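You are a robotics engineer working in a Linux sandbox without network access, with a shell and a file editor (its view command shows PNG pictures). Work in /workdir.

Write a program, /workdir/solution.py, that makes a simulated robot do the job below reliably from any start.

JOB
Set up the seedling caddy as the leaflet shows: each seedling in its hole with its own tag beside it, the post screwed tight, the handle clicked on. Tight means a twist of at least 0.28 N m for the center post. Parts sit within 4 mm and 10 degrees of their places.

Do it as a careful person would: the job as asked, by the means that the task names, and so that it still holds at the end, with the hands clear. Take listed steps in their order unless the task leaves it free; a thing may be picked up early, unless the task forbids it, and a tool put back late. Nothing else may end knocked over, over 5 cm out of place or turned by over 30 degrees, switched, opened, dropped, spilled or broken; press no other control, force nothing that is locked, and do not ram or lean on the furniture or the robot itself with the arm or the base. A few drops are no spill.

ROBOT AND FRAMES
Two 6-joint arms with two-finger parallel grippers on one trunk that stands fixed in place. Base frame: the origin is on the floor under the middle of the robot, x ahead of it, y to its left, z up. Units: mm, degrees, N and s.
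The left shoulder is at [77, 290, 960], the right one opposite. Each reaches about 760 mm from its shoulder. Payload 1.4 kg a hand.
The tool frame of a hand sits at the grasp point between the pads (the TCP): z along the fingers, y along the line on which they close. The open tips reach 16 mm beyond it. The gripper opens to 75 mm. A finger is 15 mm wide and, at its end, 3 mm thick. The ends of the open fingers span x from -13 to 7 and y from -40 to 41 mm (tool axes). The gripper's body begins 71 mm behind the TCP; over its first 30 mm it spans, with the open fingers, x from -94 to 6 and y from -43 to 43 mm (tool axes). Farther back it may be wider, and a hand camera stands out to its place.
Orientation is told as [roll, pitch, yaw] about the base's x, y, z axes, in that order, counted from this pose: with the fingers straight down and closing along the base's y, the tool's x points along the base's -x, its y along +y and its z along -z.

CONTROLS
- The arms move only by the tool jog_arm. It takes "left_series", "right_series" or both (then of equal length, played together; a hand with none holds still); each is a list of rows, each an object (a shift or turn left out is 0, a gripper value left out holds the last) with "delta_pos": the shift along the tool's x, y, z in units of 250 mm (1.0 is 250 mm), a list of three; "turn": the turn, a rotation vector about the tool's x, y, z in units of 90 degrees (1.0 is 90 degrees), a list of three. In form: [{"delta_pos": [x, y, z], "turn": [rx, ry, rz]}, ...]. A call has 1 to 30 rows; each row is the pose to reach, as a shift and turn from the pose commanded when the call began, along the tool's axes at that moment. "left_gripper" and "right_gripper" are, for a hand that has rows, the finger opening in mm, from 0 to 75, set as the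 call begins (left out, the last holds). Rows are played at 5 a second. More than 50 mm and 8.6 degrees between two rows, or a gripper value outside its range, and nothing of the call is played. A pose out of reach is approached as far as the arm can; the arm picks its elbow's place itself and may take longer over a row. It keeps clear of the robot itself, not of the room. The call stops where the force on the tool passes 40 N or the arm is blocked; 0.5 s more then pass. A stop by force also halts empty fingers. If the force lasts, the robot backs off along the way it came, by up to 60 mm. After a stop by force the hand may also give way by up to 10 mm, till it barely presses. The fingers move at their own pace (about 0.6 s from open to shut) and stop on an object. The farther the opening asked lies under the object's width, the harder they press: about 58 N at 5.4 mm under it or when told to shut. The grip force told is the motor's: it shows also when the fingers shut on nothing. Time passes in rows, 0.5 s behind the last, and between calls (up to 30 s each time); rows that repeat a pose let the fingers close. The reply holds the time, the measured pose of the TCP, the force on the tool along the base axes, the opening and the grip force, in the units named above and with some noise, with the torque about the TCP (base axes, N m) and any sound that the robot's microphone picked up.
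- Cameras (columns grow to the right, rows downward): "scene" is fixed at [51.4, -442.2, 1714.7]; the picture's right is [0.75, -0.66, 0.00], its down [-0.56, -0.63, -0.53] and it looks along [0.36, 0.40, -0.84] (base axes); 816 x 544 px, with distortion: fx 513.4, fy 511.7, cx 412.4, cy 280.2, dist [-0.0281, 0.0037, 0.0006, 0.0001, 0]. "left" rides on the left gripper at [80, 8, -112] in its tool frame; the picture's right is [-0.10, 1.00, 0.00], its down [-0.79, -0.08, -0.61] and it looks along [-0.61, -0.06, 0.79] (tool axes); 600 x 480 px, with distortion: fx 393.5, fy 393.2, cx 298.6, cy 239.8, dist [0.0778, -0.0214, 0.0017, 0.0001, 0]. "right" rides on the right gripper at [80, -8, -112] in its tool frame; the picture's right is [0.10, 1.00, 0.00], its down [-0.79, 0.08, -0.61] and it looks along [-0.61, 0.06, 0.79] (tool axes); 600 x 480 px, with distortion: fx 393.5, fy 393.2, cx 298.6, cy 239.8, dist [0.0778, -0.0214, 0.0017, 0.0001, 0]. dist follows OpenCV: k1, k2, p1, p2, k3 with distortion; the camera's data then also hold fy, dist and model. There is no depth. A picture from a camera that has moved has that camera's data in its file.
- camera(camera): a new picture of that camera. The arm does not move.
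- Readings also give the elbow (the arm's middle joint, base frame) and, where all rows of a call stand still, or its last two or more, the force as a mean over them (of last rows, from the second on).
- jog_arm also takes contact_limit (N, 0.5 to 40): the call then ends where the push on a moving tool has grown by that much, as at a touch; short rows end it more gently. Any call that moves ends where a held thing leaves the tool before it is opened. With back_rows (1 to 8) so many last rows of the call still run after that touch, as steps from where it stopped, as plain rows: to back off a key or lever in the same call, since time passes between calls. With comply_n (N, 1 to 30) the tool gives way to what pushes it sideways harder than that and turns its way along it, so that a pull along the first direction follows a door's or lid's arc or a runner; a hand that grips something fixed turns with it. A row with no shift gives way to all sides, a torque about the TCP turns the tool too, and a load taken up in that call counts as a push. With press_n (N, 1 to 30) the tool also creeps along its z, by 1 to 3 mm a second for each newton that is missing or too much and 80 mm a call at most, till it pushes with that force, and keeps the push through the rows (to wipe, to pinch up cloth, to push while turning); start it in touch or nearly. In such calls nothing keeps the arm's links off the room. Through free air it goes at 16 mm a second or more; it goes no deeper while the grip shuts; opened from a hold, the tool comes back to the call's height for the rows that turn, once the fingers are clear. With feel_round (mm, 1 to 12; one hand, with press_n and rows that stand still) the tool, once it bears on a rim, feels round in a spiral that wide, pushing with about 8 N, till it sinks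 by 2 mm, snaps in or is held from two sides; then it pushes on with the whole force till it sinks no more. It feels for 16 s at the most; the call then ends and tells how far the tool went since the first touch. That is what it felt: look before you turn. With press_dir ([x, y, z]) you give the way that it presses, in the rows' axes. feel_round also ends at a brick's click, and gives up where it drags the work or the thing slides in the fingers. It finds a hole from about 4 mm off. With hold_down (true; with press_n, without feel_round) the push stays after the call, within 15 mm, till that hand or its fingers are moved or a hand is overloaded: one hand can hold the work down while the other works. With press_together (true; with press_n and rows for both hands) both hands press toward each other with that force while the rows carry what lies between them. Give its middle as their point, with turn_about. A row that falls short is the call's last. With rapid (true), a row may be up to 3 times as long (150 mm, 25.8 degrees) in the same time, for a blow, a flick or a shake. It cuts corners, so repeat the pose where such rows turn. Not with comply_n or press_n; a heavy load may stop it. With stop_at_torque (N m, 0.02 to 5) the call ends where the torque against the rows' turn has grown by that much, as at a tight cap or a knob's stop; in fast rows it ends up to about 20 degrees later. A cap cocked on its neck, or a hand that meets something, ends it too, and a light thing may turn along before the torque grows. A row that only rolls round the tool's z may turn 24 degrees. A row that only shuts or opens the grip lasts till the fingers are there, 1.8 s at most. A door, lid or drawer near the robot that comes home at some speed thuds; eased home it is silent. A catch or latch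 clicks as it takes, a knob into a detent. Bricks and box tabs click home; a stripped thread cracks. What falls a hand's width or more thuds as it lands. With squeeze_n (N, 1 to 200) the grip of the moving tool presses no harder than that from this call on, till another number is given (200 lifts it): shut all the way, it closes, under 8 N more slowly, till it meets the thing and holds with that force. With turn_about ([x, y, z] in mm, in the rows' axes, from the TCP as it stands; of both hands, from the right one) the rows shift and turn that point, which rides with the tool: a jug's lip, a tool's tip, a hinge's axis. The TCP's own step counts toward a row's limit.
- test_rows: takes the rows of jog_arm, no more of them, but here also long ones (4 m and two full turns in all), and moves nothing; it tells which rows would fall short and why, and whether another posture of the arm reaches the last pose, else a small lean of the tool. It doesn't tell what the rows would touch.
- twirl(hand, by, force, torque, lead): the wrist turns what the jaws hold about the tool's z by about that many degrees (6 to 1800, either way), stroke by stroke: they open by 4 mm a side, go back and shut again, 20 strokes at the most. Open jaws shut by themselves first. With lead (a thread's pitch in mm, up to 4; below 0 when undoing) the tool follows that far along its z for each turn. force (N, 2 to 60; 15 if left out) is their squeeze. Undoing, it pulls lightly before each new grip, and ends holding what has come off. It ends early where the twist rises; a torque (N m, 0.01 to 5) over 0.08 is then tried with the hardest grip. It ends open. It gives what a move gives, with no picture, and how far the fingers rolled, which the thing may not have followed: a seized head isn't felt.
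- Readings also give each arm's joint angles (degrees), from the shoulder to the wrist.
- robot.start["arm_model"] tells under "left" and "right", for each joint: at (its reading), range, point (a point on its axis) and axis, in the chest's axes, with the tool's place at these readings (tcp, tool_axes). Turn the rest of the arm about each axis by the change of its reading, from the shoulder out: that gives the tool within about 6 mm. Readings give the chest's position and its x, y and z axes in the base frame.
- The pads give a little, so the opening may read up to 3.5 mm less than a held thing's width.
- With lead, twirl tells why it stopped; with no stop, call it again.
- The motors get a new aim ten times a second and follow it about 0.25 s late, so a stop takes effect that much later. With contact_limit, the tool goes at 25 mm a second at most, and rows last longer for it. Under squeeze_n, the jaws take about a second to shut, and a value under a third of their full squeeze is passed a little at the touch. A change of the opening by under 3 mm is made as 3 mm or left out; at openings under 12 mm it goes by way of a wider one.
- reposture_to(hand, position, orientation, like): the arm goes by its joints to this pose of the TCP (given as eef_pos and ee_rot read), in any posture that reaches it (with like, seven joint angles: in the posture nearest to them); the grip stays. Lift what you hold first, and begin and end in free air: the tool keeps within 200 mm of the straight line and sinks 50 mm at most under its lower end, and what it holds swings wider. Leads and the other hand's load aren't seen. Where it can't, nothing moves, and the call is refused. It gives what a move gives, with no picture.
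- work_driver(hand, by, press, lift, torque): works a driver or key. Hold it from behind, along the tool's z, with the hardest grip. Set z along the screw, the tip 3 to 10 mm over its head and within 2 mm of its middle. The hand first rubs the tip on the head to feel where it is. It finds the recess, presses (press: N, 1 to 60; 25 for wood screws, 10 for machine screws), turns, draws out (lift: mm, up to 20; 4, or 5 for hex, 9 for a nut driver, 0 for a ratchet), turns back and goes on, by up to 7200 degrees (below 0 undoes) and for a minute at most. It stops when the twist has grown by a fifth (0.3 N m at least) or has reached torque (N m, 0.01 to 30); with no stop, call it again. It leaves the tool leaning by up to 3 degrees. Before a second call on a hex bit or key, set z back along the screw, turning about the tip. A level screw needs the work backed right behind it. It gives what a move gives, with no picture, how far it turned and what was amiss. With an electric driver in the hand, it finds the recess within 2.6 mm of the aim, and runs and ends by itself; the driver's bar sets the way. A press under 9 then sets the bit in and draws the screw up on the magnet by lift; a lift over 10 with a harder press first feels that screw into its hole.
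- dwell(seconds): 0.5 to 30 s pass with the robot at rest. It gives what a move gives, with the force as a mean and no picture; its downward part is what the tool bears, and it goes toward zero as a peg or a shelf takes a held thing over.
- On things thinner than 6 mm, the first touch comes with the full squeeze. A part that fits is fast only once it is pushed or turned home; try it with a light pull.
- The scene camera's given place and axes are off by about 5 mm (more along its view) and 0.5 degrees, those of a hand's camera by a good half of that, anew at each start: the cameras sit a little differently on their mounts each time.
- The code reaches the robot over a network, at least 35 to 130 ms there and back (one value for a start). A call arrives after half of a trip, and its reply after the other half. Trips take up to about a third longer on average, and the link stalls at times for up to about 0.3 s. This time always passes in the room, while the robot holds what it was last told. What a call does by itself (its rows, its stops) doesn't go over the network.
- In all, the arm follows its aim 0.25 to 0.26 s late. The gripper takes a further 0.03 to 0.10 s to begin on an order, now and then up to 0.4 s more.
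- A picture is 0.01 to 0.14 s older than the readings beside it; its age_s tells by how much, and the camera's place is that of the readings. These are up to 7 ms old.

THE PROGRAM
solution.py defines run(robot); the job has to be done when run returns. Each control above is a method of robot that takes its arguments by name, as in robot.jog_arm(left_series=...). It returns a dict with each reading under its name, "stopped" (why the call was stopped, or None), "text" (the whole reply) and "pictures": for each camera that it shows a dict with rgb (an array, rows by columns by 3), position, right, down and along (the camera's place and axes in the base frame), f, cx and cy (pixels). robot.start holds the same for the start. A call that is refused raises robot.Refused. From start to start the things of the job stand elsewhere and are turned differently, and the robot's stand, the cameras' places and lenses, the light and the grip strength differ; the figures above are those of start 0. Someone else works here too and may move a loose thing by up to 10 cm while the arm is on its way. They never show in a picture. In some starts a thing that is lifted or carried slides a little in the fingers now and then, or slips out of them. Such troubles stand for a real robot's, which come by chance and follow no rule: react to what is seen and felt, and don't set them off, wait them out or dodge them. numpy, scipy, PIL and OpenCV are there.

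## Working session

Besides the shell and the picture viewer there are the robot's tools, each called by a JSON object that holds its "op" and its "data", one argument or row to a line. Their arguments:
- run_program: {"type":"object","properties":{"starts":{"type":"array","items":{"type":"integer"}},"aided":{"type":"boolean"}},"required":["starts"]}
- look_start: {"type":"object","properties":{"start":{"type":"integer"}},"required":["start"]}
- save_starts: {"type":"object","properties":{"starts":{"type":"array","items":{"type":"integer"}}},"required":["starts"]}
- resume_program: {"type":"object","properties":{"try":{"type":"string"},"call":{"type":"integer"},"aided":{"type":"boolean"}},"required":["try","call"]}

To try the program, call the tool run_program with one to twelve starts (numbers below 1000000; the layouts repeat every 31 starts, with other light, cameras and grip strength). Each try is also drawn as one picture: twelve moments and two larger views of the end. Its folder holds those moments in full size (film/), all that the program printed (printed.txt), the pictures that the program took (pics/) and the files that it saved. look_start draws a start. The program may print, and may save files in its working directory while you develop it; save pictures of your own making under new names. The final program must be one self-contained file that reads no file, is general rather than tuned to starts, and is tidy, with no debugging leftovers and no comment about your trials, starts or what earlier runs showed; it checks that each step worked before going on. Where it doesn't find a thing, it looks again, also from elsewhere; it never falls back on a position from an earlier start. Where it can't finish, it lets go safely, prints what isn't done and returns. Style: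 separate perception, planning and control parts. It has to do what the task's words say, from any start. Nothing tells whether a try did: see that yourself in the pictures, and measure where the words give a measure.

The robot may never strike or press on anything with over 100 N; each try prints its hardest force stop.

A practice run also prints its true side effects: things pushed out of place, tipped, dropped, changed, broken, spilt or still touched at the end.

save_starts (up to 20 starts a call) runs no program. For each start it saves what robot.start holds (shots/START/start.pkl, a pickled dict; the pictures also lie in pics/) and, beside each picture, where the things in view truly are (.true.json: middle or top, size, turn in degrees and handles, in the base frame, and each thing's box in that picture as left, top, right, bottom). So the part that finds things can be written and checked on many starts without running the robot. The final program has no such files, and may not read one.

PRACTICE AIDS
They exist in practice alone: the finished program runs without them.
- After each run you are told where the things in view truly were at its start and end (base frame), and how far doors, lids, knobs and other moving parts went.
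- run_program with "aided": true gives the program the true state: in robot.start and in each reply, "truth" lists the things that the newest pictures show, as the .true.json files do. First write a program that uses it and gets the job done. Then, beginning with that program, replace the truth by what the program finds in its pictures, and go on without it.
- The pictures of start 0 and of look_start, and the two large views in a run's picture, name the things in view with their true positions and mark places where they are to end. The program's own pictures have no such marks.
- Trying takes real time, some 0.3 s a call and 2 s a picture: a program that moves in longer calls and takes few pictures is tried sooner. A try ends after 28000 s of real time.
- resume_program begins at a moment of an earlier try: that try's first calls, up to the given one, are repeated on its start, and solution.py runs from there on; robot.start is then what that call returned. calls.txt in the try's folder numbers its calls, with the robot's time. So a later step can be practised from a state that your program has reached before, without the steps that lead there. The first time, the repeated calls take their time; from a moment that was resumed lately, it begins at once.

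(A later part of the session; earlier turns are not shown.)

View /workdir/v/m.png

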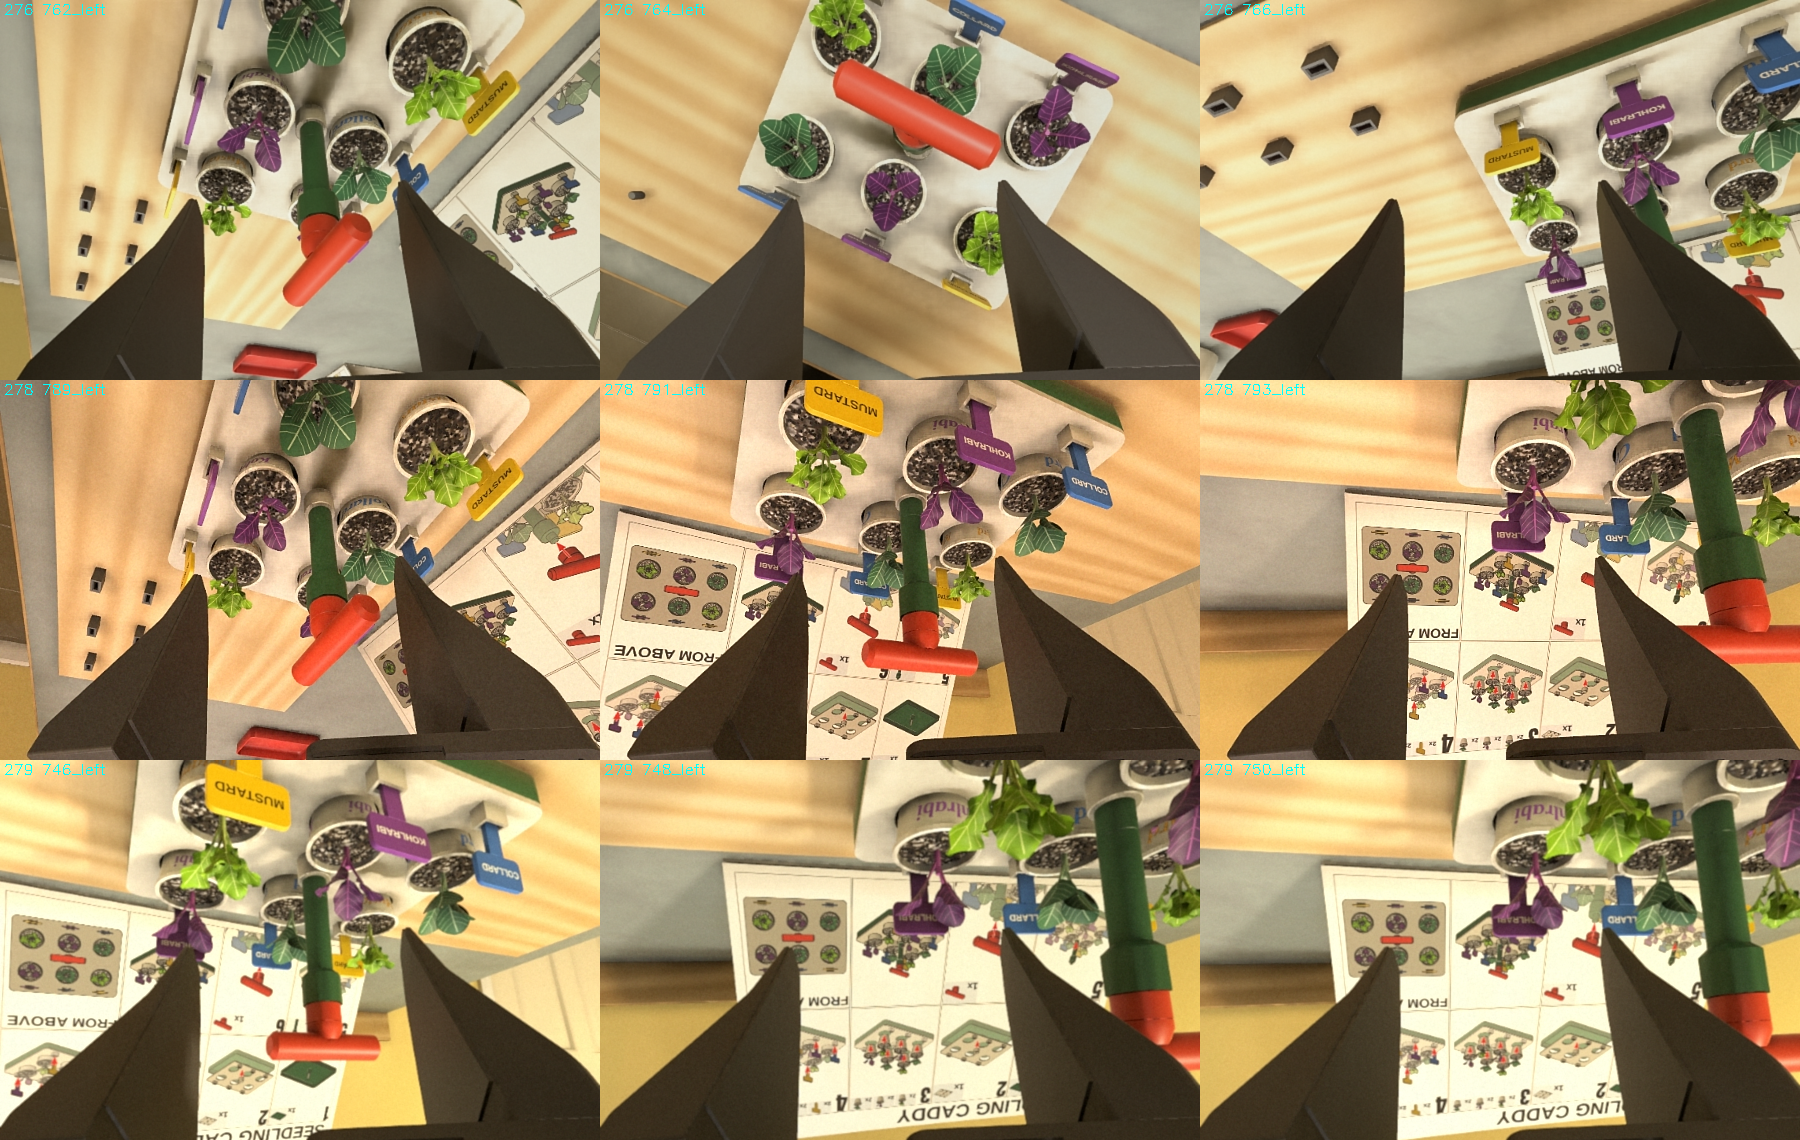

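```bash
cd /workdir/dev/src; cat 10_basics.py 70_job.py
```

```text
"""Sets up the seedling caddy: plate, seedlings, tags, center post, carry handle.

The file has five parts: the shapes of the things, the arms' kinematics, perception, planning and
control. The job at the end puts them together. Units are mm, degrees, N and s; poses are 4 x 4 matrices.
"""
import collections
import contextlib
import functools
import itertools
from dataclasses import dataclass, field, replace

import cv2
import numpy as np
from scipy.spatial import ConvexHull
from scipy.spatial.transform import Rotation

X, Y, Z = np.eye(3)


def rot(axis, degrees):
    """Rotation matrix about a unit axis; an array of angles gives a stack of matrices."""
    return turn(np.multiply.outer(degrees, axis))


def turn(vector):
    """Rotation matrix (or stack) for a rotation vector in degrees."""
    vector = np.asarray(vector, float)
    flat = Rotation.from_rotvec(vector.reshape(-1, 3), degrees=True).as_matrix()
    return flat.reshape(vector.shape[:-1] + (3, 3))


def turn_of(matrix):
    """Rotation vector in degrees of a rotation matrix or pose."""
    flat = Rotation.from_matrix(matrix[..., :3, :3].reshape(-1, 3, 3)).as_rotvec(degrees=True)
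    return flat.reshape(matrix.shape[:-2] + (3,))


def pose(place=(0, 0, 0), axes=np.eye(3)):
    place, axes = np.asarray(place, float), np.asarray(axes, float)
    out = np.zeros(np.broadcast_shapes(place.shape[:-1], axes.shape[:-2]) + (4, 4))
    out[..., :3, :3], out[..., :3, 3], out[..., 3, 3] = axes, place, 1
    return out


def inverse(frame):
    back = np.swapaxes(frame[..., :3, :3], -1, -2)
    return pose(-(back @ frame[..., :3, 3:])[..., 0], back)


def carry(frame, points):
    """Points (n x 3, or one) given in a frame, told in the frame's parent."""
    points = np.asarray(points, float)
    if points.ndim == 1:
        return frame[..., :3, :3] @ points + frame[..., :3, 3]
    return points @ np.swapaxes(frame[..., :3, :3], -1, -2) + frame[..., None, :3, 3]


def shifted(frame, shift):
    return pose(shift) @ frame


def nudged(frame, change):
    """The frame shifted by change[:3] and turned about its own origin by change[3:], in parent axes."""
    change = np.asarray(change, float)
    return pose(frame[..., :3, 3] + change[..., :3], turn(change[..., 3:]) @ frame[..., :3, :3])


def change_between(start, end):
    """The inverse of nudged."""
    turned = end[..., :3, :3] @ np.swapaxes(start[..., :3, :3], -1, -2)
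    return np.concatenate([end[..., :3, 3] - start[..., :3, 3], turn_of(turned)], -1)


def length(vectors):
    return np.linalg.norm(vectors, axis=-1)


def unit(vectors):
    return vectors / np.maximum(length(vectors), 1e-12)[..., None]


def angle_between(first, second):
    return np.degrees(np.arccos(np.clip(np.sum(unit(first) * unit(second), -1), -1, 1)))


def heading(vector):
    return np.degrees(np.arctan2(vector[..., 1], vector[..., 0]))


def wrapped(degrees, period=360):
    return (degrees + period / 2) % period - period / 2


def spread_of(shift, angle):
    """Covariance of a pose change from deviations in mm and degrees, one or three of each."""
    return np.diag(np.concatenate([np.broadcast_to(shift, 3), np.broadcast_to(angle, 3)]) ** 2.0)


class Trouble(Exception):
    """A step could not be done."""


# ---------------------------------------------------------------------------------------------------
# The job
# ---------------------------------------------------------------------------------------------------

class Job(Fitter):
    TRIES = 8
    FAR, NEAR = 522.0, 512.0
    SPOTS = {1: ((30, 320), (-140, 270)), -1: ((50, -260), (70, -420), (-130, -230), (-130, -320))}
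    HAUNTS = {TAG: ((-130, -230), (-130, -320)), CUP: ((50, -260), (70, -420), (60, -540), (-50, -330)),
              PLATE: ((30, 320),), POST: ((-140, 270), (-60, 400)), HANDLE: ((-140, 270), (-200, 370), (-60, 450))}
    SLANTS = (Z - 0.7 * X, Z - 0.4 * X + 0.5 * Y, Z - 0.4 * X - 0.5 * Y, Z)

    def __init__(self, robot):
        super().__init__(robot)
        self.mishaps = (Trouble, robot.Refused, np.linalg.LinAlgError)
        self.troubled, self.tours_in_vain = False, 0

    def survey(self):
        """Finds the tray, calibrates each arm on it, and looks over each arm's side of the bench."""
        for side in (1, -1):
            self.arm = self.arms[side]
            self.park()
        for x, y in ((480, 80), (480, -80), (480, 240), (400, 80), (600, 80)):
            if not self.world.base:
                self.view(np.array([x, y, BOARD_TOP]), 430, [])
        if not self.world.base:
            raise Trouble("the tray is not in sight")
        for side in (-1, 1):
            self.use(side)
            earlier = []
            for distance in (380, 300, 340, 290):
                self.view(carry(self.world.caddy, 30 * Z), distance, earlier, [self.world.base])
            self.world.calibration.copy_landmark(TRAY, BENCH)
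            for spot in self.SPOTS[side]:
                self.view(carry(self.world.bench, (*spot, 20)), 320, [], self.world.things, self.SLANTS[0])

    def unclear(self):
        return [thing for thing in self.world.things
                if not thing.held and (thing.doubted or thing.shape.kind_colours and not thing.kind)]

    def tour(self):
        """Spots and slants for a search: first where the missing things are mostly kept, then all over the bench."""
        if self.tours_in_vain >= 2:
            return
        for slant in self.SLANTS[1:]:
            for shape, spots in self.HAUNTS.items():
                yield from ((spot, slant) for spot in spots if self.world.lacks(shape))
        for slant in self.SLANTS[::3]:
            for y in range(-540, 460, 165):
                yield from (((x, y), slant) for x in ((-160, 0, 130) if y % 2 else (130, 0, -160)))
        self.tours_in_vain += 1

    def take_stock(self):
        """Looks again till each thing is known: first where an unclear one was, then elsewhere."""
        world, eyes, tour = self.world, {}, self.tour()
        slants = collections.defaultdict(lambda: list(self.SLANTS))
        while self.unclear() or any(map(world.lacks, STOCK)):
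            thing = next((thing for thing in self.unclear() if slants[thing]), None)
            if thing:
                distance = 230 if thing not in eyes and not thing.is_landmark else 330
                self.view(thing.middle, distance, eyes.setdefault(thing, []), [thing], slants[thing].pop(0))
                continue
            spot, slant = next(tour, (None, None))
            if spot is None:
                missing = [shape.name for shape in STOCK if world.lacks(shape)] or ["kind of a seedling or tag"]
                raise Trouble(f"the {missing[0]} is not to be seen")
            self.view(carry(world.bench, (*spot, 20)), 340, [], world.things, slant)

    def choose(self, berth):
        """The thing for a berth. Of twins: the one that is there, the freer one, the left one for the left berth."""
        world = self.world
        twins = [other for other in CUP_BERTHS + TAG_BERTHS if other.name == berth.name and other is not berth]
        things = [thing for thing in world.all(berth.shape) if thing.kind == berth.kind]
        for twin in twins:
            gaps = [twin.miss(world.caddy, thing.frame)[0] for thing in things]
            if min(gaps, default=NEVER) < 20:
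                things.pop(np.argmin(gaps))
        if not things:
            for thing in world.all(berth.shape):
                thing.votes *= thing.settled
            raise Trouble(f"no {berth.name} is left")
        leftward = np.sign(sum(berth.poses[0, 1, 3] - twin.poses[0, 1, 3] for twin in twins))
        return max(things, key=lambda thing: (berth.miss(world.caddy, thing.frame)[0] < 20, -thing.snags,
                                              world.over_caddy(thing.middle), leftward * thing.middle[1]))

    def sits(self, thing, berth):
        """Whether a thing is in its berth. One that seems to be just out of it is first looked at more closely."""
        earlier = []
        for slant in self.SLANTS[:2]:
            if berth.holds(self.world.caddy, thing) or berth.miss(self.world.caddy, thing.frame)[0] > 10:
                break
            self.view(thing.middle, max(200, 2 * thing.shape.radius), earlier, [thing], slant)
        return berth.holds(self.world.caddy, thing)

    def fill(self, berth):
        """Carries the right thing, by stopovers if need be, till it is seen in the berth."""
        if self.held and (self.plan is None or berth is PLATE_BERTH or self.held.name != berth.name):
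            self.lay_aside()
        elif self.held:
            self.replan(berth)
        for _ in range(6):
            self.take_stock()
            if not self.held:
                thing = self.choose(berth)
                thing.settled = self.sits(thing, berth)
                if thing.settled:
                    return thing
                if berth is PLATE_BERTH and not self.world.over_caddy(thing.middle):
                    self.preview(thing, berth)
                self.take(thing, berth)
            self.set_down(berth)
        raise Trouble(f"the {berth.name} does not sit in its place")

    def lay_plate(self):
        self.fill(PLATE_BERTH)
        self.world.cover()

    def draw_near(self):
        """Slides a far caddy nearer, so that the hand gets to the far sockets without touching the plants."""
        for _ in range(2):
            self.take_stock()
            place = self.world.caddy[:3, 3]
            shift = self.planner.free_shift(np.array([self.NEAR - place[0], self.world.bench[1, 3] - place[1], 0]))
            if place[0] > self.FAR and length(shift) > 5:
                self.drag(self.world.base, shift, 0)

    def fit_post(self):
        self.take_stock()
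        if not self.world.one(POST).settled:
            self.fill(POST_LOOSE)
        post = self.world.one(POST)
        self.screw(post)
        if not POST_BERTH.holds(self.world.caddy, post):
            raise Trouble("the post is not down on the plate")

    def put_back(self):
        """Slides the caddy back toward where it stood."""
        for _ in range(2):
            self.take_stock()
            shift = self.planner.free_shift((self.world.bench - self.world.caddy)[:3, 3] * (1, 1, 0))
            if length(shift) > 25:
                self.drag(self.world.one(POST), shift, 8)

    def fit_handle(self):
        self.press(self.fill(HANDLE_LOOSE))
        if not self.clicked:
            raise Trouble("the handle has not clicked")

    def look_over(self):
        """Looks at the seedlings and tags afresh. A jolt can make a tag lean, which only its clear outline shows."""
        world, earlier, before = self.world, [], self.world.pictures
        for thing in world.all(CUP) + world.all(TAG):
            thing.doubted, thing.settled = True, False
        for slant in self.SLANTS[:3]:
            self.view(carry(world.caddy, 60 * Z), 300, earlier, world.things, slant)
        self.take_stock()
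        for tag, slant in itertools.product(world.all(TAG), self.SLANTS[:3]):
            if tag.last_clear <= before:
                self.view(tag.middle, 280, [], [tag], slant)

    def review(self):
        """Mends what is out of place, till a look over the caddy finds nothing to mend."""
        if self.held:
            self.lay_aside()
        for _ in range(3):
            self.look_over()
            last_taken = self.taken_by
            things = {berth: self.fill(berth) for berth in CUP_BERTHS + TAG_BERTHS}
            if self.taken_by is last_taken and all(berth.holds(self.world.caddy, things[berth]) for berth in things):
                return
        raise Trouble("the seedlings and tags do not stay in their places")

    def inspect(self):
        self.review()
        for berth in (POST_BERTH, HANDLE_BERTH):
            if not self.sits(self.world.one(berth.shape), berth):
                raise Trouble(f"the {berth.name} does not sit in its place")

    def clear_hands(self, put_down):
        if self.held:
            put_down()
        self.park()

    def persist(self, step):
        """Tries a step again after each trouble. Returns whether it got done."""
        for _ in range(self.TRIES):
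            try:
                if self.troubled:
                    self.recover()
                self.troubled = False
                step()
                return True
            except self.mishaps as trouble:
                self.troubled = True
                print(f"Trouble: {trouble}")
        return False

    def stages(self):
        """The stages in the leaflet's order. Each is a list of named steps, whose order is free."""
        seedlings, tags = ([(f"set a {berth.name}", functools.partial(self.fill, berth)) for berth in berths]
                           for berths in (CUP_BERTHS, TAG_BERTHS))
        return [[("find the parts", self.survey)], [("lay the plate on the tray", self.lay_plate)],
                [("bring the caddy within reach", self.draw_near)], seedlings, tags,
                [("check the seedlings and tags", self.review)], [("screw the post tight", self.fit_post)],
                [("put the caddy where it stood", self.put_back)], [("click the handle on", self.fit_handle)],
                [("check the caddy", self.inspect)]]

    def work(self):
        """Works till a stage fails. A step gets a second turn, since a later one may take away what is in its way."""
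        left = []
        for steps in self.stages():
            for _ in range(0 if left else 2):
                steps = [(name, step) for name, step in steps if not self.persist(step)]
            left += [name for name, _ in steps]
        if not any(self.persist(functools.partial(self.clear_hands, way)) for way in (self.lay_aside, self.hand_back)):
            left.append("take the hand away")
        print("Not done: " + "; ".join(left) if left else "The caddy is set up.")


def run(robot):
    Job(robot).work()
```

```bash
cd /workdir/dev/src; sed -n 1,300p 60_control.py
```

```text
# ---------------------------------------------------------------------------------------------------
# Control: the joints are springs with friction, so commands lead the wanted readings and shake them loose
# ---------------------------------------------------------------------------------------------------

class Arm:
    FRICTION = np.array([0.25, 1.0, 0.6, 0.8, 0.45, 0.45])
    STIFFNESS = np.radians([80, 75, 80, 14, 13, 13])
    DITHER = np.array([0.3, 1.3, -0.9, 1.1, 0.6, 0.7])
    ROWS = 30

    def __init__(self, robot, hand, calibration):
        self.robot, self.hand, self.side, self.calibration = robot, hand, SIDES[hand], calibration
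        self.reply, self.partner = robot.start, None
        self.command, self.command_known = self.read, False
        self.droop = np.array([0, -0.2, -0.25, 0, 0, 0])
        self.sounds = ""

    def reading(self, name):
        return self.reply[f"{self.hand}_{name}"]

    @property
    def read(self):
        axes = Rotation.from_euler("xyz", self.reading("ee_rot"), degrees=True).as_matrix() @ FINGERS_DOWN
        return joints_for(self.side, pose(self.reading("eef_pos"), axes))

    @property
    def opening(self):
        return self.reading("grip_width")

    @property
    def stance(self):
        return Stance(self.side, self.read, self.command, self.opening)

    @property
    def tool(self):
        return self.calibration.tool(self.stance)

    def readings_for(self, tools):
        return np.clip(self.calibration.readings_for(self.side, tools), LOWEST - 3, HIGHEST)

    def take_picture(self):
        picture = self.robot.camera(camera=self.hand)["pictures"][self.hand]
        axes = Rotation.from_matrix(np.column_stack([picture[name] for name in ("right", "down", "along")])).as_matrix()
        read = joints_for(self.side, pose(picture["position"], axes) @ inverse(camera_mount(self.side)))
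        command = np.clip(self.command, read - 2 * self.FRICTION, read + 2 * self.FRICTION)
        return View(picture), Stance(self.side, read, command, self.opening)

    def reset_command(self):
        """Commands the present pose outright. Rows count from the command, which is unknown after a stop."""
        self.command = self.read
        with contextlib.suppress(self.robot.Refused):
            self.reply = self.robot.reposture_to(hand=self.hand, position=self.reading("eef_pos"),
                                                 orientation=self.reading("ee_rot"), like=self.reading("joint angles"))
            self.command_known = True

    def play(self, commands, opening=None, **options):
        """Plays joint commands as rows."""
        commands = self.playable(np.clip(commands, LOWEST - 6, HIGHEST + 1))
        if opening is not None:
            options[f"{self.hand}_gripper"] = float(np.clip(opening, 0, 75))
        for first in range(0, len(commands), self.ROWS):
            chunk = commands[first:first + self.ROWS]
            steps = inverse(tool_at(self.side, self.command)) @ tool_at(self.side, chunk)
            options[f"{self.hand}_series"] = [
                {"delta_pos": (step[:3, 3] / 250).tolist(), "turn": (turn_of(step) / 90).tolist()} for step in steps]
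            self.reply, self.command = self.robot.jog_arm(**options), chunk[-1]
            self.sounds += self.reply.get("heard") or ""
            stop = self.reply["stopped"] or "it cannot get there" * ("out of reach" in self.reply["text"])
            if stop:
                # A stop changes the commands of both arms.
                self.command, self.command_known = self.read, "now the measured one" in stop
                self.partner.command, self.partner.command_known = self.partner.read, False
                raise Trouble(f"the {self.hand} arm stopped: {stop}")

    def follow(self, legs, extra=0.0):
        """Passes through runs of joint readings, leading each joint by its friction and pausing between the runs."""
        commands = [self.command[None]]
        for leg in legs:
            if len(leg) > 1:
                lead = self.FRICTION * np.tanh(np.gradient(leg, axis=0) * (len(leg) - 1) / 0.5)
                commands += [leg + self.droop + extra + 0.9 * lead]
        commands += [commands[-1][-1:]]
        self.play(np.vstack(commands[1:]))

    def playable(self, commands):
        """The commands, with more of them where a row would be too long."""
        pairs = np.stack([np.vstack([self.command, commands[:-1]]), commands], 1)
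        return np.vstack([np.vstack([subdivided(self.side, pair, 45, 7.5)[1:-1], pair[1]]) for pair in pairs])

    def travel(self, corners):
        if not self.command_known:
            self.reset_command()
        self.follow([subdivided(self.side, pair, 32, 6) for pair in np.stack([corners[:-1], corners[1:]], 1)])

    def slide(self, *tools, step=7.0):
        """Moves the tool along straight lines."""
        legs = []
        for start, end in zip((self.tool, *tools), tools):
            change = change_between(start, end)
            count = int(np.ceil(max(length(change[:3]) / step, length(change[3:]) / 4)))
            legs.append(self.readings_for(nudged(start, np.linspace(0, 1, count + 1)[:, None] * change)))
        self.follow(legs)

    def shake(self, commands, strengths):
        """Plays each command with a swing of the dither, to and fro by turns."""
        swings = np.outer(strengths * (-1) ** np.arange(len(strengths)), self.DITHER)
        self.play(np.repeat(commands + swings, 2, 0))

    def settle(self, tool, tolerance=1.0, point=np.zeros(3), tries=3):
        """Brings a point that rides with the tool to its place, within the tolerance if it can."""
        wanted = self.readings_for(tool)
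        for _ in range(tries):
            if length((carry(self.tool, point) - carry(tool, point)) * (1, 1, 0.5)) < tolerance:
                break
            self.shake(wanted + self.droop, np.linspace(1, 0.5, 6))
            self.droop = np.clip(self.droop + 0.3 * (wanted - self.read), -self.FRICTION / 2, self.FRICTION / 2)

    def effort(self, joints, point, push):
        """How far the joints must be commanded beyond their readings to push down on a point."""
        true = joints + self.calibration.joint_errors(self.side, joints)
        return joint_torques(self.side, true, point, -push * Z) / self.STIFFNESS

    def lean(self, command):
        """Eases the command over to another while the hand is held in place by what it touches."""
        steps = subdivided(self.side, np.array([self.command, command]), 12, 3)
        self.play(np.vstack([steps[1:], command]))

    def wiggle(self, tool, point):
        """Shakes the hand toward a pose, with a light push down on a point that rides with it."""
        joints = self.readings_for(tool)
        self.shake(joints + self.effort(joints, carry(tool, point), 1.5), np.linspace(1, 0.5, 4))

    def step_back(self):
        """Draws the hand back from what it looks at, as far as that goes."""
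        with contextlib.suppress(Trouble):
            self.play([joints_for(self.side, tool_at(self.side, self.command) @ pose(-30 * Planner.SIGHT))])

    def relax(self):
        self.lean(self.read)

    def pause(self, seconds):
        self.reply = self.robot.dwell(seconds=seconds)

    def set_fingers(self, opening, squeeze=200.0):
        """Opens or shuts the fingers, and waits till they rest."""
        self.play(np.tile(self.command, (5, 1)), opening, squeeze_n=squeeze)
        for _ in range(6):
            before = self.opening
            if abs(before - opening) < 3:
                break
            self.play(np.tile(self.command, (3, 1)))
            if abs(self.opening - before) < 0.4:
                break


class Worker:
    """Looks, fetches and sets down, with one arm at a time."""

    def __init__(self, robot):
        self.world = World()
        self.planner = Planner(self.world)
        self.arms = {side: Arm(robot, hand, self.world.calibration) for hand, side in SIDES.items()}
        self.arm = self.arms[1]
        self.arm.partner, self.arms[-1].partner = self.arms[-1], self.arm
        self.held = self.plan = self.source = self.taken_by = None
        self.spotter_out, self.refusals, self.slides = False, 0, 0

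    @property
    def skin(self):
        hand = hand_skin(self.arm.side, self.arm.opening)
        return np.vstack([hand, carry(self.held.in_tool, self.held.shape.skin)]) if self.held else hand

    def look(self):
        """Takes a picture into the world. One that surprises is taken again, since the arm may still have swayed."""
        for again in (True, False):
            observer = Observer(self.world, *self.arm.take_picture())
            observer.observe()
            if not (again and observer.surprised):
                return observer.view.eye
            self.arm.pause(2)

    def failure(self, tool, message):
        """A trouble after which plans keep away from a tool pose."""
        self.planner.shunned[self.arm.side].append(tool)
        return Trouble(message)

    def use(self, side):
        if side != self.arm.side:
            self.park()
            self.arm = self.arms[side]

    def park(self):
        self.travel(self.planner.park(self.arm.side))

    def travel(self, joints):
        for _ in range(3):
            corners = self.planner.route(self.arm.side, self.arm.read, joints, self.skin, [self.held])
            if corners is not None:
                return self.arm.travel(corners)
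            self.withdraw([self.held])
        raise Trouble("the hand has no clear way")

    def go(self, tool, opening=None):
        """Travels to a tool pose. The fingers narrow before the way, or widen after it."""
        if opening is not None and opening < self.arm.opening - 3:
            self.arm.set_fingers(opening)
        self.travel(self.arm.readings_for(tool))
        if opening is not None and opening > self.arm.opening + 3:
            self.arm.set_fingers(opening)

    def view(self, target, distance, earlier, without=(), toward=Z):
        """Looks at a point from somewhere new, with the arm in use if that can."""
        floor = BOARD_TOP + 140 * any(map(self.world.lacks, STOCK))
        for side in (self.arm.side,) if self.held else (self.arm.side, -self.arm.side):
            tool = self.planner.lookout(side, target, distance, earlier, floor, [*without, self.held], toward)
            if tool is not None:
                self.use(side)
                self.go(tool, None if self.held else 75)
                earlier.append(self.look())
                return

    @contextlib.contextmanager
    def other_arm(self):
        """Changes to the free arm for a while. The arm in use stands still with what it holds."""
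        arm, held = self.arm, self.held
        if held:
            held.frame = arm.tool @ held.in_tool
        self.world.stand_by(arm.stance)
        self.arm, self.held = arm.partner, None
        try:
            yield
        finally:
            self.arm, self.held = arm, held
            self.world.stand_by(None)

    def call_spotter(self):
        """Sends the free arm to where it sees the held thing and the mouth of its berth from the side, if it can."""
        thing, mouth = self.held, carry(self.world.caddy @ self.plan.goal, self.plan.berth.depth * Z)
        with self.other_arm():
            tool = self.planner.side_view(self.arm.side, thing, mouth)
            if tool is not None:
                self.spotter_out = True
                self.go(tool)

    def dismiss_spotter(self):
        if self.spotter_out:
            with self.other_arm():
                self.park()
            self.spotter_out = False

    def check(self):
        """Looks at the caddy, with the spotter if there is one."""
        with self.other_arm() if self.spotter_out else contextlib.nullcontext():
            self.look()

    def transfer(self, thing, berth):
        for makeshift in (False, True):
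            plan = Errand(self.planner, thing, berth, self.arm.side, makeshift).plan()
            if plan:
                return plan
        thing.snags, thing.doubted = thing.snags + 1, thing.doubted or not thing.held
        raise Trouble(f"there is no way to bring the {thing.name} to its place")

    def preview(self, thing, berth):
        """Looks at a berth from where the hand will be, for a thing that will hide it."""
        plan = self.transfer(thing, berth)
        self.use(plan.side)
        self.go(shifted(self.world.caddy @ plan.goal @ plan.grasp, (berth.depth + 25) * Z), 75)
        self.look()

    def approach(self, thing, berth):
        """Brings the open hand before a thing and looks at it there, till the plan suits what is seen."""
        for _ in range(4):
            plan, planned = self.transfer(thing, berth), inverse(self.world.bench) @ thing.frame
            tool = thing.frame @ plan.grasp
            self.use(plan.side)
            self.go(shifted(tool, STANDOFF * plan.way_in), plan.opening)
            self.look()
            if not self.world.just_saw(thing) or thing.kind != berth.kind:
                thing.doubted = True
                raise self.failure(tool, f"the {berth.name} is not where it was")
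            change = change_between(self.world.bench @ planned, thing.frame)
            if length(change[:3]) < 6 and length(change[3:]) < 6:
                return plan
        raise self.failure(tool, f"the {thing.name} is not seen in one place")

    def grips(self, shape):
        return 0.75 * shape.width < self.arm.opening < shape.width + 3

    def grip(self, thing, berth):
        """Shuts the fingers on a thing in a way that suits its berth. Returns the plan."""
        plan = self.approach(thing, berth)
        arm, tool = self.arm, thing.frame @ plan.grasp
        arm.slide(tool)
        arm.settle(tool, 1.8)
        arm.set_fingers(0, thing.shape.squeeze)
        if not self.grips(thing.shape):
            thing.doubted = True
```

```bash
cd /workdir/dev/src; sed -n 301,571p 60_control.py
```

```text
            raise self.failure(tool, f"the fingers missed the {thing.name}")
        return plan

    def let_go(self, plan):
        self.arm.relax()
        self.arm.set_fingers(plan.opening)
        self.held = None
        self.world.touch_caddy(0.6)
        self.arm.slide(shifted(self.arm.tool, STANDOFF * plan.way_out))
        self.look()

    def take(self, thing, berth):
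        self.plan = self.grip(thing, berth)
        depth = HOLDER_TOP if thing.shape is TAG else 0.0
        self.source = Berth(thing.shape, (inverse(self.world.caddy) @ thing.frame)[None], depth)
        tool = thing.frame @ self.plan.grasp
        off_aim = carry(inverse(self.arm.tool), tool[:3, 3]) * (1, 0, 1)
        thing.in_tool = thing.taken = thing.gripped = thing.sighted = shifted(inverse(self.plan.grasp), off_aim)
        self.held, self.taken_by, self.refusals, self.slides = thing, self.plan, 0, 0
        for arm in self.arms.values():
            arm.sounds = ""
        self.arm.slide(*self.planner.lift(self.arm.side, tool, self.skin, thing))
        self.look()

    def drag(self, thing, shift, rise):
        """Slides the caddy by one of its parts. Pulling up by some rise keeps it from tipping."""
        goal = inverse(self.world.caddy) @ shifted(thing.frame, shift)
        plan = self.grip(thing, Berth(thing.shape, goal[None]))
        arm, start = self.arm, self.arm.tool
        shift = (self.world.caddy @ goal - thing.frame)[:3, 3]
        arm.slide(shifted(start, rise * Z), shifted(start, shift + rise * Z), step=5)
        arm.settle(shifted(start, shift + rise * Z), 1.5)
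        arm.slide(shifted(start, shift))
        self.world.move_caddy(pose((arm.tool - start)[:3, 3] * (1, 1, 0)))
        self.let_go(plan)

    def hover(self, height):
        """The tool pose that holds the thing so high over its goal."""
        return shifted(self.world.caddy @ self.plan.goal, height * Z) @ inverse(self.held.in_tool)

    def offset(self):
        """Where the held thing is, counted from its goal."""
        return (self.arm.tool @ self.held.in_tool - self.world.caddy @ self.plan.goal)[:3, 3]

    def has_slid(self):
        """Whether the held thing has left the planned grasp. One that keeps seeming to is given more leeway."""
        change = change_between(self.plan.grasp, inverse(self.held.in_tool))
        return max(length(change[:3]), length(change[3:])) > max(6, 3 * self.slides)

    def replan(self, berth):
        """Plans anew for the held thing. No plan is left if there is no way."""
        self.plan, self.slides = None, self.slides + 1
        self.plan = self.transfer(self.held, berth)

    def carry_over(self, berth):
        """Brings the held thing over its goal, and plans anew if it has slid in the fingers."""
        for _ in range(6):
            if not self.grips(self.held.shape):
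                raise Trouble(f"the {self.held.name} has slipped out")
            if self.has_slid():
                self.replan(berth)
            self.go(self.hover(self.plan.berth.depth + HOVER))
            self.look()
            if self.world.base.doubted:
                raise Trouble("the caddy is not where it was")
            if not self.has_slid() and length(self.offset()[:2]) < 25:
                return
        raise Trouble(f"the {self.held.name} keeps sliding")

    def sunk(self):
        """How far the held thing is below the mouth of its berth."""
        return self.plan.berth.depth - self.offset()[2]

    def peck(self, aim):
        """Lowers the held thing onto the mouth of its berth. A snug one that begins to sink is wiggled in."""
        arm = self.arm
        arm.slide(shifted(self.hover(self.plan.berth.depth - 9), aim), step=4.5)
        if self.held.shape.snug and 1.2 < self.sunk() < 5:
            arm.wiggle(shifted(arm.tool, -6 * Z), self.held.in_tool[:3, 3])
        if self.spotter_out:
            self.check()

    def enter(self):
        """Pecks round the mouth of a berth till the held thing goes in."""
        arm, shape, depth = self.arm, self.held.shape, self.plan.berth.depth
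        arm.slide(self.hover(depth + 6))
        if shape.needs_spotter:
            self.call_spotter()
        if self.spotter_out:
            self.check()
        misses, aim = [], np.zeros(3)
        for count in range(1, 25):
            if self.has_slid():
                raise Trouble(f"the {self.held.name} has slid in the fingers")
            if not misses:
                arm.settle(self.hover(depth + 6), 0.7 * shape.leeway, self.held.in_tool[:3, 3])
            self.peck(aim)
            beside = np.any(np.abs(self.offset()[:2]) > shape.astray)
            if self.sunk() > min(4.5, 0.55 * depth) and not beside:
                return
            misses.append(self.offset())
            up = shifted(arm.tool, (11 + self.sunk()) * Z) if beside else shifted(self.hover(depth + 11), aim)
            aim = next_aim(aim, misses, shape.leeway)
            arm.slide(up, shifted(self.hover(depth + 11), aim))
            if count % shape.pecks_per_look == 0:
                self.world.touch_caddy(0.5)
                self.check()
        raise self.failure(self.hover(0), f"the {self.held.name} does not go in")

    def is_down(self):
        """Whether the held thing is at its goal. One that seems to be below it is not where it is taken to be."""
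        deepest = -6.5 if self.held.shape.yields else -4.5
        return length(self.offset()) < 6.5 and self.offset()[2] > deepest and not self.held.doubted

    def lower(self):
        """Lowers the held thing till it bears. If it is not in its place it is kept, unless that goes on happening."""
        self.arm.slide(self.hover(-3))
        self.arm.wiggle(self.hover(-3), self.held.in_tool[:3, 3])
        if not self.is_down():
            self.check()
        if not self.is_down() and self.refusals < 2:
            self.refusals += 1
            raise self.failure(self.hover(0), f"the {self.held.name} does not go down into its place")

    def set_down(self, berth):
        self.carry_over(berth)
        thing, plan = self.held, self.plan
        if plan.berth.depth:
            self.enter()
        self.lower()
        self.world.put(thing, self.world.caddy @ plan.goal, spread_of((2, 2, 1.5), (2, 2, 3)))
        self.let_go(plan)
        if self.spotter_out:
            self.check()
        self.dismiss_spotter()

    def lay_aside(self):
        """Sets the held thing down wherever that is easiest."""
        thing, side = self.held, self.arm.side
        berths = [self.source, *Errand(self.planner, thing, self.source, side).stopovers()]
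        plans = [Errand(self.planner, thing, berth, side).search([], NEVER) for berth in berths]
        self.plan = min(filter(None, plans), key=lambda plan: plan.cost, default=None)
        if self.plan:
            self.set_down(self.plan.berth)
        else:
            self.hand_back()

    def hand_back(self):
        """Lets the held thing go where it was taken, with the hand as it was then."""
        frame = self.world.caddy @ self.source.poses[0]
        tool, corners = frame @ self.taken_by.grasp, self.held.shape.corners
        slid_down = carry(frame, corners)[:, 2].min() - carry(tool @ self.held.in_tool, corners)[:, 2].min()
        tool = shifted(tool, slid_down * Z)
        self.go(shifted(tool, LIFT * Z))
        self.arm.slide(tool)
        self.world.put(self.held, frame, ASKEW)
        self.let_go(replace(self.taken_by, way_out=self.taken_by.way_in))

    def recover(self):
        """After a trouble: notes a lost thing, and gets the hand clear."""
        arm, other, thing = self.arm, self.arm.partner, self.held
        if self.spotter_out:
            self.planner.shunned[other.side].append(other.tool)
            other.step_back()
        if not arm.command_known:
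            arm.reset_command()
        arm.relax()
        if thing and thing.held and not self.grips(thing.shape):
            below = (*carry(arm.tool @ thing.in_tool, thing.shape.centre)[:2], BOARD_TOP)
            self.world.put(thing, shifted(thing.shape.resting(thing.shape.rests[0].tilt, 0.0), below), ASKEW)
        if not (thing and thing.held):
            self.held = None
            arm.set_fingers(max(arm.opening + 12, 30))
        if self.world.base:
            self.world.touch_caddy(2)
        self.dismiss_spotter()
        self.withdraw([self.held])

    def withdraw(self, without):
        self.arm.slide(self.planner.escape(self.arm.side, self.arm.tool, self.skin, without))


class Fitter(Worker):
    """Also screws the post and presses the handle on."""
    TWIST, TWIST_SQUEEZE, HOLD_DOWN, MOST_TURNS = 0.55, 42.0, 9.0, 8
    PUSHES = (12, 18, 24, 29, 34)

    def screw(self, post):
        """Turns the post stroke by stroke till it is tight."""
        side, grasps = self.planner.sweep(post)
        span = self.planner.SWEEP_STEP * (len(grasps) - 1)
        self.use(side)
        middle = shifted(grasps[len(grasps) // 2], post.frame[:3, 3])
        self.go(self.planner.escape(side, middle, hand_skin(side, POST.opening), [post]), POST.opening)
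        self.look()
        self.arm.slide(self.post_axis(post) @ grasps[len(grasps) // 2])
        for _ in range(int(self.MOST_TURNS * 360 / span)):
            self.arm.follow([self.arc(self.post_axis(post), grasps[0], 0, 7)])
            self.look()
            tight = self.stroke(self.post_axis(post), grasps[0], span)
            self.world.touch_caddy(1.5)
            if tight:
                self.withdraw([post])
                self.look()
                return
        raise Trouble("the post does not get tight")

    def post_axis(self, post):
        if not self.world.just_saw(post):
            raise Trouble("the post is not seen on the stud")
        height = np.clip(carry(inverse(self.world.caddy), post.frame[:3, 3])[2], POST_SEAT, POST_SEAT + THREAD)
        return pose(carry(self.world.caddy, height * Z))

    def swing(self, grasp):
        """How far the hand has come round, clockwise from a grasp."""
        return wrapped(heading(grasp[:3, 1]) - heading(self.arm.tool[:3, 1]) - 90) + 90

    def arc(self, axis, grasp, end, step):
        angles = np.linspace(self.swing(grasp), end, int(abs(end - self.swing(grasp)) / step) + 2)
        return self.arm.readings_for(axis @ pose(axes=rot(Z, -angles)) @ grasp)

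    def stroke(self, axis, grasp, span):
        """Grips, turns and lets go. Returns whether the post is tight."""
        arm, twist = self.arm, self.TWIST
        if length((arm.tool - axis @ grasp)[:3, 3]) > 6:
            arm.slide(axis @ grasp)
        arm.settle(axis @ grasp, 2.0)
        arm.set_fingers(0, self.TWIST_SQUEEZE)
        if not self.grips(POST):
            raise Trouble("the fingers missed the post")
        for _ in range(30):
            if twist > self.TWIST or self.swing(grasp) > span - 8:
                break
            # Short turns, with a push down, keep the caddy from turning along once the post is tight.
            by, step = (5, 2.5) if twist > self.TWIST / 2 else (18, 5)
            joints = self.arc(axis, grasp, min(self.swing(grasp) + by, span), step)
            arm.follow([joints], arm.effort(joints, carry(axis, POST_GRIP * Z), self.HOLD_DOWN))
            twist = arm.reading("torque")[2]
        arm.relax()
        arm.set_fingers(POST.opening)
        return twist > self.TWIST

    def press(self, handle):
        """Pushes on the handle with the shut fingertips, harder and harder till it clicks."""
        side, tool = self.planner.push(carry(handle.frame, HANDLE_TOP * Z), [handle])
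        on_handle = inverse(pose(carry(handle.frame, HANDLE_TOP * Z))) @ tool
        self.use(side)
        arm = self.arm
        self.go(shifted(tool, LIFT * Z), 40)
        self.look()
        if not self.world.just_saw(handle):
            raise Trouble("the handle is not seen on the post")
        top = carry(self.world.caddy @ HANDLE_LOOSE.poses[0], HANDLE_TOP * Z)
        tool = shifted(on_handle, top)
        arm.set_fingers(0, 20)
        arm.slide(shifted(tool, 4 * Z))
        arm.settle(shifted(tool, 4 * Z), 1.5, FINGERTIP * Z)
        joints = arm.readings_for(shifted(tool, -2 * Z))
        for push in self.PUSHES:
            arm.lean(joints + arm.effort(joints, top, push))
            if self.clicked:
                break
        arm.relax()
        self.world.touch_caddy(1.5)
        arm.slide(shifted(tool, LIFT * Z))
        arm.set_fingers(40)
        self.look()

    @property
    def clicked(self):
        return any(sound in arm.sounds for arm in self.arms.values() for sound in ("snap", "click"))
```

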